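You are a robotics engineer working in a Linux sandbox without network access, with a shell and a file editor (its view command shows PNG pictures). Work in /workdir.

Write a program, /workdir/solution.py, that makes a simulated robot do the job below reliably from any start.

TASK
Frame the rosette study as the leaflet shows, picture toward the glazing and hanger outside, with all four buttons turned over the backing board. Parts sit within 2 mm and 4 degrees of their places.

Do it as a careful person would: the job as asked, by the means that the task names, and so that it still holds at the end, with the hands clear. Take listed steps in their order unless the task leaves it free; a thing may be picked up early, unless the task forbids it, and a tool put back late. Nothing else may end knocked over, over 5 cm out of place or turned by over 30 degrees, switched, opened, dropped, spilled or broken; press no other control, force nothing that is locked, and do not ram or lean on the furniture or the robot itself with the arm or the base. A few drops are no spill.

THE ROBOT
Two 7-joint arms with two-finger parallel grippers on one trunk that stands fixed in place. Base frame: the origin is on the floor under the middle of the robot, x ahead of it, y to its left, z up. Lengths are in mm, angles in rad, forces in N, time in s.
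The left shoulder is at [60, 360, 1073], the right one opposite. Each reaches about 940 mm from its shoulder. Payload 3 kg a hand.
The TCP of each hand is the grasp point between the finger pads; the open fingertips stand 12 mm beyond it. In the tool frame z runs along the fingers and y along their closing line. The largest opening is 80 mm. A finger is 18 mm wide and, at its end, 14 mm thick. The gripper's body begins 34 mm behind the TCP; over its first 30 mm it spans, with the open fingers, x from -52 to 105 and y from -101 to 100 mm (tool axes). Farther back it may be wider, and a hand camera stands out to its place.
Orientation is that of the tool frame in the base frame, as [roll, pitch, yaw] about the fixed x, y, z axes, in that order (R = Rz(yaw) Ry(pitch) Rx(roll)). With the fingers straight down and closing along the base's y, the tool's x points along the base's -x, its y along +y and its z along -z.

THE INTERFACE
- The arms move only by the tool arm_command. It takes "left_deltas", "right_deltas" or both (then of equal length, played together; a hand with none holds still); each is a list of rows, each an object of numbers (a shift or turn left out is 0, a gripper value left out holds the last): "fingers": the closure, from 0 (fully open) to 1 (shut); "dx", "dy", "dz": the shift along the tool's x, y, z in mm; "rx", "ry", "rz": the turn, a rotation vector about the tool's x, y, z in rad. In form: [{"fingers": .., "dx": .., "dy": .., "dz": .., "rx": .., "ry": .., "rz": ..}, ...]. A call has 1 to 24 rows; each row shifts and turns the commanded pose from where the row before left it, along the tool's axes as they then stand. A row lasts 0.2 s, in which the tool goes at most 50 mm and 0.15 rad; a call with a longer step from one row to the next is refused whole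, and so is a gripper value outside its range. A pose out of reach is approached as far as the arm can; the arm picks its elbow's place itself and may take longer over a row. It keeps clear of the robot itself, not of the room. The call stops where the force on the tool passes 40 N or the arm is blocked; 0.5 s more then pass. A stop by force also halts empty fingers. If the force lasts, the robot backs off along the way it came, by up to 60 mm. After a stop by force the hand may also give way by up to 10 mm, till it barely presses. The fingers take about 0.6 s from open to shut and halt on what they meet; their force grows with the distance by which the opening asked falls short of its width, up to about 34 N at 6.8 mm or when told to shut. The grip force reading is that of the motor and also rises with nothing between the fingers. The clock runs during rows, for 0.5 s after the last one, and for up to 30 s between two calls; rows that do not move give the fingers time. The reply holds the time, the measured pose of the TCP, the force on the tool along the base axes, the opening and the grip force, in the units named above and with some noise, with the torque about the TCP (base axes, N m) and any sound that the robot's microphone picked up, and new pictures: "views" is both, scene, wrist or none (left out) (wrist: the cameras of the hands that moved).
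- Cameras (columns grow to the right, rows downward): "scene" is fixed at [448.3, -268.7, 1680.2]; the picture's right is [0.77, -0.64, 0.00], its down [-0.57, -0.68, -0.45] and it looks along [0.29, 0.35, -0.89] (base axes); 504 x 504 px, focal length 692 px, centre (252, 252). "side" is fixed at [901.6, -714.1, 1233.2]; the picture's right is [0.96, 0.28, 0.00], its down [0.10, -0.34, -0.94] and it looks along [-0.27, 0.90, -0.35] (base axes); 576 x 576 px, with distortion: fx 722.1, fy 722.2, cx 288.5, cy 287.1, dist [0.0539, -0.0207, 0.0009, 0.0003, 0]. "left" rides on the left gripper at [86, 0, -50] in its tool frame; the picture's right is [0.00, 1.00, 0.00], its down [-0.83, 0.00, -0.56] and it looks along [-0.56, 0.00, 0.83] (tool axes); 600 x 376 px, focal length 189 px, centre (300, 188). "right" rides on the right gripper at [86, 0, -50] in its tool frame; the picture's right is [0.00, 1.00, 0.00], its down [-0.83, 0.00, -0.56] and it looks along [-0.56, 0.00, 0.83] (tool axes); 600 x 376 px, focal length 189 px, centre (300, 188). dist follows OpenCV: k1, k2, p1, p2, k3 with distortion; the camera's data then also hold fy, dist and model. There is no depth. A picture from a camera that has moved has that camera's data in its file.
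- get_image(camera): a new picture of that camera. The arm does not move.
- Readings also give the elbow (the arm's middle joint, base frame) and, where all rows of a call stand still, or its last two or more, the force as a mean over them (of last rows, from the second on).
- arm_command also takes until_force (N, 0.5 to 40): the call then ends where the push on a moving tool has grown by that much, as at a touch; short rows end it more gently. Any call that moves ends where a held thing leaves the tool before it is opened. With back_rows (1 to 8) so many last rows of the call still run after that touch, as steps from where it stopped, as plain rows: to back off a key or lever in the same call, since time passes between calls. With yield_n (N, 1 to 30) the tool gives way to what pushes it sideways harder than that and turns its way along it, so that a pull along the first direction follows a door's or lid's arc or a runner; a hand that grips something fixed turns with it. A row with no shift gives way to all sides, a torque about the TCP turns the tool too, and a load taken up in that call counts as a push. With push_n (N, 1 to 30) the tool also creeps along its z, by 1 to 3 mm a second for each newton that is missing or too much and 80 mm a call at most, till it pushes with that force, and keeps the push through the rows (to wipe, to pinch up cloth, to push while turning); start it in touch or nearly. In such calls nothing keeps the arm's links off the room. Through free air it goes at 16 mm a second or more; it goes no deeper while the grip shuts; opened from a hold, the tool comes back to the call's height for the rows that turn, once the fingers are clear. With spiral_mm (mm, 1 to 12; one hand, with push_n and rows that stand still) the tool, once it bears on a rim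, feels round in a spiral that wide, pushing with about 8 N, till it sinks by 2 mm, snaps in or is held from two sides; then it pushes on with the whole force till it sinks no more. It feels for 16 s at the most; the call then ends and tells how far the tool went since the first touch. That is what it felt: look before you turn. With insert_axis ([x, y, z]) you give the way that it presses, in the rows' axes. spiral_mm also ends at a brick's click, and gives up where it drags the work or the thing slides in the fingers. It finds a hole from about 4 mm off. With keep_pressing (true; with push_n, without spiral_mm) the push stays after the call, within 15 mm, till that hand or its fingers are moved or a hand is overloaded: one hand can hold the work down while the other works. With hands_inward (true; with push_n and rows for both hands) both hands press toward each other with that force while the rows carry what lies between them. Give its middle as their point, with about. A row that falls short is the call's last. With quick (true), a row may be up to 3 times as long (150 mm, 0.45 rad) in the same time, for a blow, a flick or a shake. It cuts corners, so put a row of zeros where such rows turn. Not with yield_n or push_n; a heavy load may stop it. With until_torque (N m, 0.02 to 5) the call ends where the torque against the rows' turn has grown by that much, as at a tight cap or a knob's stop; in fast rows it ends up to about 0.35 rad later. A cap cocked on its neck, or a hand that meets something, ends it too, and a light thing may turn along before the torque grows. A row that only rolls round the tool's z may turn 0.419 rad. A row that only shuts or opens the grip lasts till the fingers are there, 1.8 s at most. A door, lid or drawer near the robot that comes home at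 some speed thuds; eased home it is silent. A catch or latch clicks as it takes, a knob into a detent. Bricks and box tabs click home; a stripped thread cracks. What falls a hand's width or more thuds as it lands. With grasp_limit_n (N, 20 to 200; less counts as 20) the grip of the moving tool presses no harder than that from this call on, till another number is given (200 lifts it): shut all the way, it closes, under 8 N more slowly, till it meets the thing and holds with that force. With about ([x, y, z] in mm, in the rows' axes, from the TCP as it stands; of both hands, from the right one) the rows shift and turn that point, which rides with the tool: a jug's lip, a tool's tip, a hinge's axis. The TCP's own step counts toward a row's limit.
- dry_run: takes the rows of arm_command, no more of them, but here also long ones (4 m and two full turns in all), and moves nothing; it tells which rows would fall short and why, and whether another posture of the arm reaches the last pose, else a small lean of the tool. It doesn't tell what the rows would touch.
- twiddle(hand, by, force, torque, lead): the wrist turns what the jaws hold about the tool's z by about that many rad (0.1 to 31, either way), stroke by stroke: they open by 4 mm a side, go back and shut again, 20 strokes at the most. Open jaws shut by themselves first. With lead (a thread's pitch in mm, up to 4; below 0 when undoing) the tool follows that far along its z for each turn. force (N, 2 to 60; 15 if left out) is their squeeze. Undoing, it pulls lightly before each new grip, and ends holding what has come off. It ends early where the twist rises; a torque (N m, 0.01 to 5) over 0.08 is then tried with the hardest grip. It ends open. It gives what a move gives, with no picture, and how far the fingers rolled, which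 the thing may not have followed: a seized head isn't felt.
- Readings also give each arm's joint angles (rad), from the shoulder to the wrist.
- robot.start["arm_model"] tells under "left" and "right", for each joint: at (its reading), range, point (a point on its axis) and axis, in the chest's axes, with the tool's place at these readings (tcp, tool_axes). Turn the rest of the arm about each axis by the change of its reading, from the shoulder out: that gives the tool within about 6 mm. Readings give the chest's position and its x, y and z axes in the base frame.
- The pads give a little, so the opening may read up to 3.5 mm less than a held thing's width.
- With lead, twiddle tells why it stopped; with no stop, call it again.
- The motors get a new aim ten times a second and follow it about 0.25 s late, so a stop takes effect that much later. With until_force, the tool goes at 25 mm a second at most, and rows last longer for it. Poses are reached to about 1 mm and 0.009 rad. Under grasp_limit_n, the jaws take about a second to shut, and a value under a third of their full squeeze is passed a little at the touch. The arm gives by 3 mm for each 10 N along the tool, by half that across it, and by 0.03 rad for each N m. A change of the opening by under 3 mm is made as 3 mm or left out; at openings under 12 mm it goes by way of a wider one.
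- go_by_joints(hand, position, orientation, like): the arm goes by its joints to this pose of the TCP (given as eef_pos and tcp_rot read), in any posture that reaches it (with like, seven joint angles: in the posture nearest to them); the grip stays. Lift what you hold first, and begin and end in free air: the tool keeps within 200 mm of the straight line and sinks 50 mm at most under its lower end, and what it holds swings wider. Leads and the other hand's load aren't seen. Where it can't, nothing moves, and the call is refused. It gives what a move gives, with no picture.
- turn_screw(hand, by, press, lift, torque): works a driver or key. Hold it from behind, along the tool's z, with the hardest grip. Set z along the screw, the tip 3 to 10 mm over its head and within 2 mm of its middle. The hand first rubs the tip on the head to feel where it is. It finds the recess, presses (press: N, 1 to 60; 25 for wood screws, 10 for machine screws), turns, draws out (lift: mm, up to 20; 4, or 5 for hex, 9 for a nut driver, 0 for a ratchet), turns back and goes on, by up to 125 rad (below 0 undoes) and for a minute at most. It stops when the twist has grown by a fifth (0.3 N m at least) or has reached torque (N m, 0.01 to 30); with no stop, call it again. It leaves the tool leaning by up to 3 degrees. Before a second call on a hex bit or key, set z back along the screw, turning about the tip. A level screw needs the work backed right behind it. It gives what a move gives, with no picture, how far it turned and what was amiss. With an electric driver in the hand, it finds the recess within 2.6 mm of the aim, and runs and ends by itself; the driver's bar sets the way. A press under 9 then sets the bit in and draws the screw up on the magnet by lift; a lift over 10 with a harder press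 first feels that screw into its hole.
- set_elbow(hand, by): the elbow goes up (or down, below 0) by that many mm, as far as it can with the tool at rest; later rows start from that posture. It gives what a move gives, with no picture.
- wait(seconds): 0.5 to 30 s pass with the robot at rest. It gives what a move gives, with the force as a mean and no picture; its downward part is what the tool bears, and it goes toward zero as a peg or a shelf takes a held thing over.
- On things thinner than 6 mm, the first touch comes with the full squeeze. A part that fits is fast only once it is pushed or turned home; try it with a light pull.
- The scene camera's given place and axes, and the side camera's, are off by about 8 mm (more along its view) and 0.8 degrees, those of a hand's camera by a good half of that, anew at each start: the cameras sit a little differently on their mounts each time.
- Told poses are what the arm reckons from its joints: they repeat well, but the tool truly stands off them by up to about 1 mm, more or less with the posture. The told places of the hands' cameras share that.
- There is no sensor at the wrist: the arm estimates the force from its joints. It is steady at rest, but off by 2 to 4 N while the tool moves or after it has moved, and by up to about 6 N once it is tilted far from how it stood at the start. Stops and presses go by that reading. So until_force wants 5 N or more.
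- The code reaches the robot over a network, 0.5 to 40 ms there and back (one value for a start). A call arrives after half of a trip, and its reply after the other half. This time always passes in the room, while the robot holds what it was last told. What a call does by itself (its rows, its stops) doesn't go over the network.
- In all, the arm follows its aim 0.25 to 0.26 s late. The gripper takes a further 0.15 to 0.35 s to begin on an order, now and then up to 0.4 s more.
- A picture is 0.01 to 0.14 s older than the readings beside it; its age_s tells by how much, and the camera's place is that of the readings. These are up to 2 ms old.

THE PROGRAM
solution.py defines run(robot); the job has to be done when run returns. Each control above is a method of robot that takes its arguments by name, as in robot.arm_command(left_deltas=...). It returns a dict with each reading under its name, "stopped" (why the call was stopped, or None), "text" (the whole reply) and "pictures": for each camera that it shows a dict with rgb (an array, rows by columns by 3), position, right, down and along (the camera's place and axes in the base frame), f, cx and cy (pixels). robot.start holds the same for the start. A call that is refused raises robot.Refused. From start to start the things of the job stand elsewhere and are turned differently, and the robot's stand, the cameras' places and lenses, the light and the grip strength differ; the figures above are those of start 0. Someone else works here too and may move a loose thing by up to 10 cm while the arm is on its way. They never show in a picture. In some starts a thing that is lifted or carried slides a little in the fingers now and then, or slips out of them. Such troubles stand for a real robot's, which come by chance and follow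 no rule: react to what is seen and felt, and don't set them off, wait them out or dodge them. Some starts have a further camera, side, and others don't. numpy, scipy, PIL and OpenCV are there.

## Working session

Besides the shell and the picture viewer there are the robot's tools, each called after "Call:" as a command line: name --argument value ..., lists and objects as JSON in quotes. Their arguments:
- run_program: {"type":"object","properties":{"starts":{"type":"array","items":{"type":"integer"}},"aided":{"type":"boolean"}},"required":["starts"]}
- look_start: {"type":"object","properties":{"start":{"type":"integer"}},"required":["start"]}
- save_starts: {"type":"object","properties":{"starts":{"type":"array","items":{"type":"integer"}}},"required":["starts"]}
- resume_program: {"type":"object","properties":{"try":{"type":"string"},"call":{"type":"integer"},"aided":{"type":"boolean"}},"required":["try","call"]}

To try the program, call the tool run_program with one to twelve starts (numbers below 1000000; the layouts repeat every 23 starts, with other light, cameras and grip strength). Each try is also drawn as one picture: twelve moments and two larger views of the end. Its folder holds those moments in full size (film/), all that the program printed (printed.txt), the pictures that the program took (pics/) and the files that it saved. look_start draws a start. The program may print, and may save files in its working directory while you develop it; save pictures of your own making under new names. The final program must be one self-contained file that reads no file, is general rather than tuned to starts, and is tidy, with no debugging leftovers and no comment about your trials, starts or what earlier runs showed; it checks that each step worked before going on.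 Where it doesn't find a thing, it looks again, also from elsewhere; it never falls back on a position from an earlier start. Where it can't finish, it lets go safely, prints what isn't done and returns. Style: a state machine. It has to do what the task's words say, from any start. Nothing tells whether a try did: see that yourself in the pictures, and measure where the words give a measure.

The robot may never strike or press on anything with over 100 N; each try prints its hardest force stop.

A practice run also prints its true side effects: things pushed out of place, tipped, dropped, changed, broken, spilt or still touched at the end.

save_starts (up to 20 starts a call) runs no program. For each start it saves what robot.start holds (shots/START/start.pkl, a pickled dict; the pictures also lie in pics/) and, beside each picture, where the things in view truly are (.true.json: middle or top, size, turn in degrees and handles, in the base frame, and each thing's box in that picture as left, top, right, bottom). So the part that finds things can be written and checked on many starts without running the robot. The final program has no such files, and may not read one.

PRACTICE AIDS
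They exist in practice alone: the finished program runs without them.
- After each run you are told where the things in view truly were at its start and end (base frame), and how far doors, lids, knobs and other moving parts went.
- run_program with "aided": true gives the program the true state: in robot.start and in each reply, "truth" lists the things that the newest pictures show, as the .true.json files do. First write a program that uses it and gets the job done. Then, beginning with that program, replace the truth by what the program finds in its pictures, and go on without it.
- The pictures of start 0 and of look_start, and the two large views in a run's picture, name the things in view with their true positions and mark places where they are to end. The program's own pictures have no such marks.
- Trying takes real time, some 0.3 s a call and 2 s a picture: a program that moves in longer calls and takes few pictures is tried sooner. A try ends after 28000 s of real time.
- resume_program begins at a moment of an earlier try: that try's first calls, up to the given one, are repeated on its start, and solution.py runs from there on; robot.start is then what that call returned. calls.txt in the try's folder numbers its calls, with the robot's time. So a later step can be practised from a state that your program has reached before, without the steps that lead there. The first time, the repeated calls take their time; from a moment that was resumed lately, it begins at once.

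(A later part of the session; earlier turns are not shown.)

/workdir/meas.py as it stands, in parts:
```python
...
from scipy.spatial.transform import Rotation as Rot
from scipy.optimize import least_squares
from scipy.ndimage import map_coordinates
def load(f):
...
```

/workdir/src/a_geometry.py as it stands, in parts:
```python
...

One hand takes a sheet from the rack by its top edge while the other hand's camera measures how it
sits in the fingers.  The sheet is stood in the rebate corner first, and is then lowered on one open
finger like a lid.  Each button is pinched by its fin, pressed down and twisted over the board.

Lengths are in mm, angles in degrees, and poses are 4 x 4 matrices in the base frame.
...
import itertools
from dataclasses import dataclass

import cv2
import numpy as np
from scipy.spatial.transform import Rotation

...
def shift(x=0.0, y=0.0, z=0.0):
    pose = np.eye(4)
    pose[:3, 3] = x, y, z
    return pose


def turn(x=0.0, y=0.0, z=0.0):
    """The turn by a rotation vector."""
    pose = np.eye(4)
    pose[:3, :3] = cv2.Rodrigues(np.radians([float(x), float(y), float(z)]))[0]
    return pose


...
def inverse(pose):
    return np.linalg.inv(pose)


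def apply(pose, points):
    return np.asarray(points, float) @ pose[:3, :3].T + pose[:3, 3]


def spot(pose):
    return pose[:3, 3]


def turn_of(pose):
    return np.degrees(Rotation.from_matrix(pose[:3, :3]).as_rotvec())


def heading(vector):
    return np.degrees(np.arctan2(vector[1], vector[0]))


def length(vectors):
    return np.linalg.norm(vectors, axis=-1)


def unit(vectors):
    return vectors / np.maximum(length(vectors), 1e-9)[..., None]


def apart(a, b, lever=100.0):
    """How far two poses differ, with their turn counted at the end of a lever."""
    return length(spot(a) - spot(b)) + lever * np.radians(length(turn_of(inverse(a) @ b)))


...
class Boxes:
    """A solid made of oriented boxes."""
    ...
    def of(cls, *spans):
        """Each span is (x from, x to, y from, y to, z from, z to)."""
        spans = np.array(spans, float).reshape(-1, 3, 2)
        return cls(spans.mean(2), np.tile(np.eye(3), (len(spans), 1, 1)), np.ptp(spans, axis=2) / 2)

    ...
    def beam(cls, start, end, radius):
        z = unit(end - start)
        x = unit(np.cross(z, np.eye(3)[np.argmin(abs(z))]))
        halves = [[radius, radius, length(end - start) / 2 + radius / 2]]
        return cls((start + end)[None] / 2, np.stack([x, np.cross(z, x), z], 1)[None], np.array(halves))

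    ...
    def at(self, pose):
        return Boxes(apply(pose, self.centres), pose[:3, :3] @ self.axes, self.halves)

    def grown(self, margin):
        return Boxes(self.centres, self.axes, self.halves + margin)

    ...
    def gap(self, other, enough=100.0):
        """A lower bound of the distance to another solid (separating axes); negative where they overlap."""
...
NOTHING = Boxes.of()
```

View /workdir/v/a.jpg

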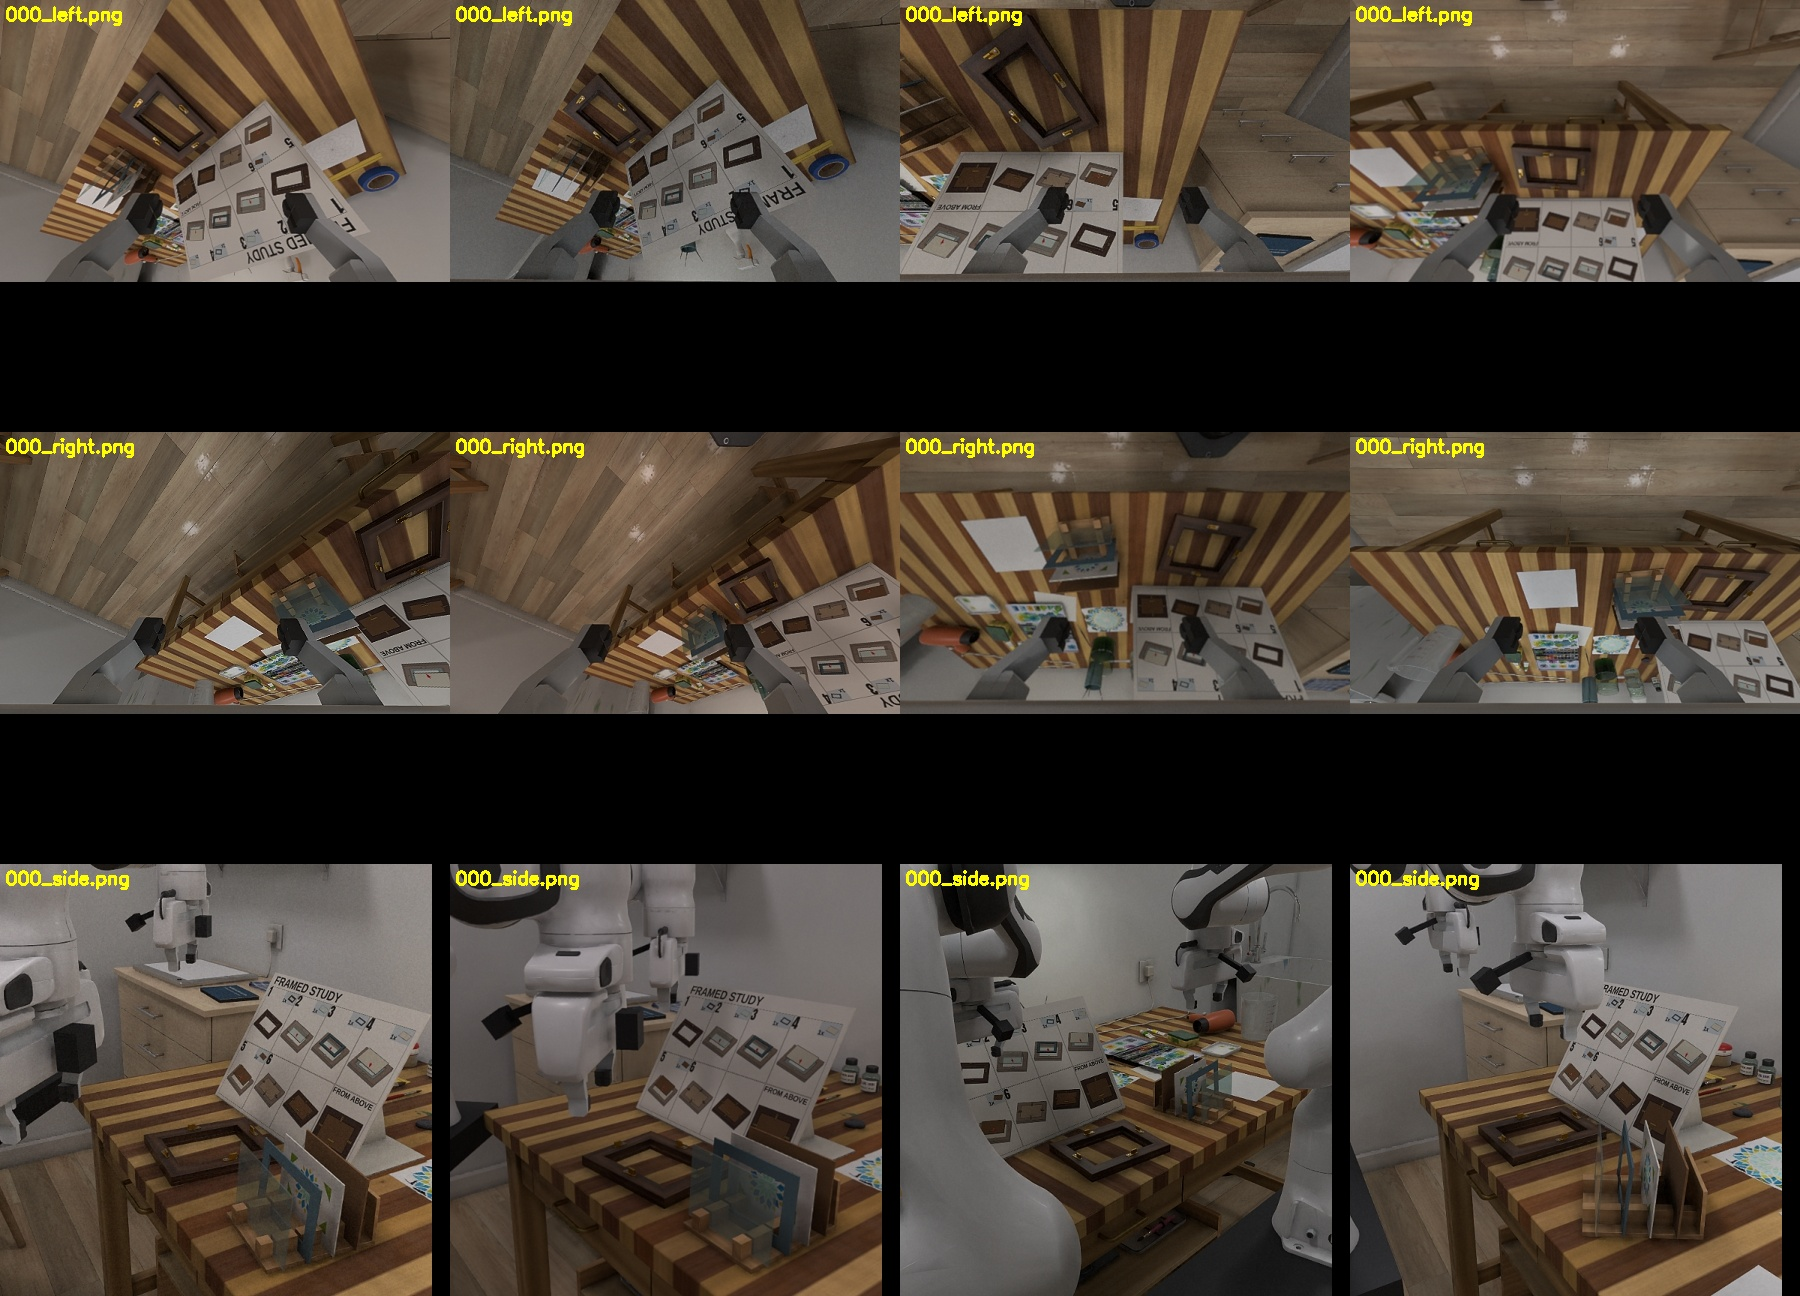

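```bash
cd /workdir && grep -h "reach\|itself\|clear" runs/00[3-6]*/out.txt runs/00[3-6]*/printed.txt runs/00[3-6]*/calls.txt 2>/dev/null | cut -c1-330 | head -6; head -c 600 runs/008*/calls.txt
cat > src/d_arm.py <<'E'
# -------------------------------------------------------------------------------------------- arms

DOWN = turn(y=180)
FULL_OPENING = 80.0
FINGERTIP = 12.4
HAND = Boxes.of((-24, 24, -101, 101, -60, -34), (-34, 34, -103, 103, -110, -60), (-52, 0, -22, 22, -100, -36),
                (0, 115, -20, 20, -100, -44), (-75, 75, -75, 75, -165, -110), (-55, 55, -55, 55, -300, -165))
PALM = Boxes.of((-20, 20, -101, 101, -60, -36))
FAST, STEADY, GENTLE, CREEP = 200.0, 70.0, 30.0, 10.0
ROW_TIME, ROW_TURN, MOST_ROWS = 0.2, 8.0, 24
TOUCH_FORCE = 6.0
CLEARANCE = 20.0


class Trouble(Exception):
    """A step didn't work."""


def fingers(opening):
    spans = []
    for side in (-1, 1):
        face = side * opening / 2
        spans += [(-9, 9, face, face + side * 14, -8, 12), (-10, 10, face + side * 3, face + side * 20, -20, -8),
                  (-10, 10, face + side * 3, face + side * 27, -36, -20)]
    return Boxes.of(*spans)


def row(before, after):
    step = inverse(before) @ after
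    return dict(zip(("dx", "dy", "dz", "rx", "ry", "rz"), [*spot(step).tolist(), *np.radians(turn_of(step)).tolist()]))


def straight(start, end, stride):
    """Poses along the straight way, at most one row apart."""
    way, swing = spot(end) - spot(start), turn_of(inverse(start) @ end)
    count = int(max(length(way) / stride, length(swing) / ROW_TURN) - 1e-6) + 1
    return [shift(*way * share) @ start @ turn(*swing * share) for share in np.arange(1, count + 1) / count]


class Arm:
    """One arm, with the pose that it was last told (aim) and the true mounting of its camera."""

    def __init__(self, robot, side):
        self.robot, self.side, self.reply = robot, side, robot.start
        self.shoulder = np.add(robot.start["chest position"], robot.start["arm_model"][side]["point"][0])
        self.outward = np.sign(self.shoulder[1])
        self.parking = shift(*self.shoulder + [270, 170 * self.outward, 70]) @ DOWN
        self.aim = self.pose
        self.mounting = None

    @property
    def pose(self):
        pose = shift(*self.reply[f"{self.side}_eef_pos"])
        pose[:3, :3] = Rotation.from_euler("xyz", self.reply[f"{self.side}_tcp_rot"]).as_matrix()
        return pose

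    @property
    def opening(self):
        return self.reply[f"{self.side}_opening"]

    def blockers(self, camera):
        if camera == self.side:
            return (fingers(self.opening).grown(1.5) + PALM).at(self.pose)
        elbow, wrist = np.array(self.reply[f"{self.side}_elbow"]), apply(self.pose, [0, 0, -210])
        return ((fingers(self.opening) + HAND).at(self.pose)
                + Boxes.beam(self.shoulder, elbow, 75) + Boxes.beam(elbow, wrist, 75))

    def easy_yaw(self, place):
        """The hand's yaw over this place with the wrist in the middle of its range."""
        return heading(place - self.shoulder) - 45 * self.outward

    def posture(self, pose):
        """A pose as place, lean about x and y, and the yaw by which the wrist gets there."""
        lean = unit(np.cross([0, 0, -1], pose[:3, 2])) * np.degrees(np.arccos(np.clip(-pose[2, 2], -1, 1)))
        middle = self.easy_yaw(spot(pose))
        return np.array([*spot(pose), *lean[:2], middle + wrap(heading(-(turn(*-lean) @ pose)[:, 0]) - middle)])

    def strain(self, pose):
        """0 for an easy pose, and 1 where the arm is nearly stretched or the wrist nearly at its end."""
        flange = apply(pose, [0, 0, -207]) - self.shoulder
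        along = flange @ pose[:3, 2]
        stretch = np.hypot(along, length(flange - along * pose[:3, 2]) - 88)
        twist = abs(self.posture(pose)[5] - self.easy_yaw(spot(pose)))
        return max(0.0, (stretch - 605) / 100, (twist - 100) / 52)

    def reaches(self, poses):
        poses = [poses[i] for i in np.unique(np.linspace(0, len(poses) - 1, MOST_ROWS).round().astype(int))]
        rows = [row(before, after) for before, after in zip([self.aim] + poses, poses)]
        return "every row is in reach" in self.robot.dry_run(**{f"{self.side}_deltas": rows})["text"]

    def play(self, rows, **options):
        """Gives why the rows ended early, or None."""
        for first in range(0, len(rows), MOST_ROWS):
            self.reply = self.robot.arm_command(**{f"{self.side}_deltas": rows[first:first + MOST_ROWS]}, **options)
            if self.reply["stopped"] or "out of reach" in self.reply["text"]:
                self.aim = self.pose
                return self.reply["stopped"] or "out of reach"
        return None

    def follow(self, poses, speed=STEADY):
        way = [self.aim]
        for pose in poses:
            way += straight(way[-1], pose, speed * ROW_TIME)
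        self.aim = way[-1]
        why = self.play([row(before, after) for before, after in zip(way, way[1:])] + [{}])
        if why or apart(self.aim, self.pose) > 10:
            self.aim = self.pose
            raise Trouble(f"the {self.side} hand fell short: {why}")

    def trim(self):
        """Make up for what friction has left the tool short of its aim."""
        for _ in range(2):
            if apart(self.aim, self.pose) > 0.7:
                self.play([row(self.pose, self.aim), {}])

    def touch(self, goal):
        """Creep toward the goal until the tool meets something; gives how far it stays short."""
        start = self.aim
        way = [start] + straight(start, goal, CREEP * ROW_TIME)
        stopped = self.play([row(before, after) for before, after in zip(way, way[1:])], until_force=TOUCH_FORCE)
        back = unit(spot(start) - spot(goal))
        short = (spot(self.pose) - spot(goal)) @ back
        self.aim = shift(*back * short) @ goal if stopped else goal
        return short

    def set_opening(self, *openings):
        self.play([{"fingers": 1 - opening / FULL_OPENING} for opening in openings])

    def grasp(self, width, what):
        self.set_opening(0)
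        if not max(0.5, width - 3.5) < self.opening < width + 2:
            raise Trouble(f"the fingers shut to {self.opening} mm, which isn't the {what}")

    def routes(self, goal):
        """Ways to the goal, the shorter first: straight, or raised and drawn in toward the shoulder."""
        start, end = self.posture(self.aim), self.posture(goal)
        corners = [[start, end]]
        for lift, back in sorted(itertools.product((0, 40, 90, 150, 230), (0, 70, 160)), key=sum):
            vias = np.array([start, end])
            vias[:, :2] += back * unit(self.shoulder[:2] - vias[:, :2])
            vias[:, 2] = max(vias[:, 2].max(), vias[:, 2].min() + lift)
            corners.append([start, *vias, end])
        for points in corners:
            postures = []
            for a, b in zip(points, points[1:]):
                count = int(max(length((b - a)[:3]) / (FAST * ROW_TIME), length((b - a)[3:]) / (0.95 * ROW_TURN))) + 1
                postures += list(np.linspace(a, b, count + 1)[1:])
            yield [shift(*p[:3]) @ turn(p[3], p[4]) @ turn(z=p[5]) @ DOWN for p in postures]

    def travel(self, goal, obstacles, load=NOTHING):
        """Go through free air."""
        body = HAND + fingers(self.opening) + load
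        margin = min(body.at(end).gap(obstacles, CLEARANCE) for end in (self.aim, goal)) - 2
        for route in self.routes(goal):
            if all(body.at(pose).gap(obstacles, CLEARANCE) > margin for pose in route) and self.reaches(route):
                return self.follow(route, FAST)
        raise Trouble(f"the {self.side} hand has no free way")


E
python3 - <<'E'
p='/workdir/src/a_geometry.py'; s=open(p).read()
s=s.replace('''def length(vectors):''','''def wrap(angle, period=360):
    return (angle + period / 2) % period - period / 2


def length(vectors):''')
s=s.replace("from dataclasses import dataclass\n","from dataclasses import dataclass\nfrom enum import Enum, auto\n").replace("from scipy.spatial","from scipy.optimize import least_squares\nfrom scipy.spatial")
s=s.replace('''One hand takes a sheet from the rack by its top edge while the other hand's camera measures how it
sits in the fingers.  The sheet is stood in the rebate corner first, and is then lowered on one open
finger like a lid.  Each button is pinched by its fin, pressed down and twisted over the board.
''','''A hand takes each sheet from the rack by its top edge and stands it in the frame's rebate.  The fingers
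open, the hand's camera checks how the sheet leans there, and it is lowered on one finger like a lid.
Each button is pinched by its fin, pressed down and twisted over the board.  A rack or frame that is
out of reach or hemmed in is first drawn aside, and the rack is put back at the end.
''')
open(p,'w').write(s)
E
```

```text
{'stopped': None, 'text': 'every row is in reach', 'every row is in reach': '', 'truth': [{'name': 'picture frame', 'centre': [507.0, 163.0, 769.0], 'size': [204.0, 160.0, 18.0], 'yaw': -88.0, 'tilt': 0, 'foot_top_z': [760.0, 778.0]}, {'name': 'glazing pane', 'centre': [496.0, -145.0, 821.0], 'size': [150.0, 106.0, 2.0], 'yaw': 
{'stopped': None, 'text': 'every row is in reach', 'every row is in reach': '', 'truth': [{'name': 'picture frame', 'centre': [507.0, 163.0, 769.0], 'size': [204.0, 160.0, 18.0], 'yaw': -88.0, 'tilt': 0, 'foot_top_z': [760.0, 778.0]}, {'name': 'glazing pane', 'centre': [496.0, -145.0, 821.0], 'size': [150.0, 106.0, 2.0], 'yaw': 
{'stopped': None, 'text': 'every row is in reach', 'every row is in reach': '', 'truth': [{'name': 'picture frame', 'centre': [507.0, 163.0, 769.0], 'size': [204.0, 160.0, 18.0], 'yaw': -88.0, 'tilt': 0, 'foot_top_z': [760.0, 778.0]}, {'name': 'glazing pane', 'centre': [496.0, -145.0, 821.0], 'size': [150.0, 106.0, 2.0], 'yaw': 
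{'stopped': None, 'text': 'every row is in reach', 'every row is in reach': '', 'truth': [{'name': 'picture frame', 'centre': [507.0, 163.0, 769.0], 'size': [204.0, 160.0, 18.0], 'yaw': -88.0, 'tilt': 0, 'foot_top_z': [760.0, 778.0]}, {'name': 'glazing pane', 'centre': [496.0, -145.0, 821.0], 'size': [150.0, 106.0, 2.0], 'yaw': 
{'stopped': None, 'text': 'every row is in reach', 'every row is in reach': '', 'truth': [{'name': 'picture frame', 'centre': [507.0, 163.0, 769.0], 'size': [204.0, 160.0, 18.0], 'yaw': -88.0, 'tilt': 0, 'foot_top_z': [760.0, 778.0]}, {'name': 'glazing pane', 'centre': [496.0, -145.0, 821.0], 'size': [150.0, 106.0, 2.0], 'yaw': 
{'stopped': None, 'text': 'every row is in reach', 'every row is in reach': '', 'truth': [{'name': 'picture frame', 'centre': [507.0, 163.0, 769.0], 'size': [204.0, 160.0, 18.0], 'yaw': -88.0, 'tilt': 0, 'foot_top_z': [760.0, 778.0]}, {'name': 'glazing pane', 'centre': [496.0, -145.0, 821.0], 'size': [150.0, 106.0, 2.0], 'yaw': 
1 2.1 s arm_command
2 2.2 s get_image
3 5.3 s arm_command
4 5.3 s get_image
5 6.5 s arm_command
6 8.2 s arm_command
7 9.7 s arm_command
8 10.8 s arm_command
9 10.8 s get_image
10 10.8 s get_image
11 11.6 s arm_command
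12 13.5 s arm_command
13 15.0 s arm_command
14 15.9 s arm_command
15 16.0 s get_image
16 16.0 s get_image
17 17.3 s arm_command
18 18.7 s arm_command
19 19.6 s arm_command
20 20.5 s arm_command
21 25.2 s arm_command
22 25.3 s get_image
23 26.4 s arm_command
24 26.4 s get_image
25 27.1 s arm_command
26 28.1 s arm_command
27 29.0 s arm_command
28 29.0 s get_image
29 30.2 s arm_comm
```

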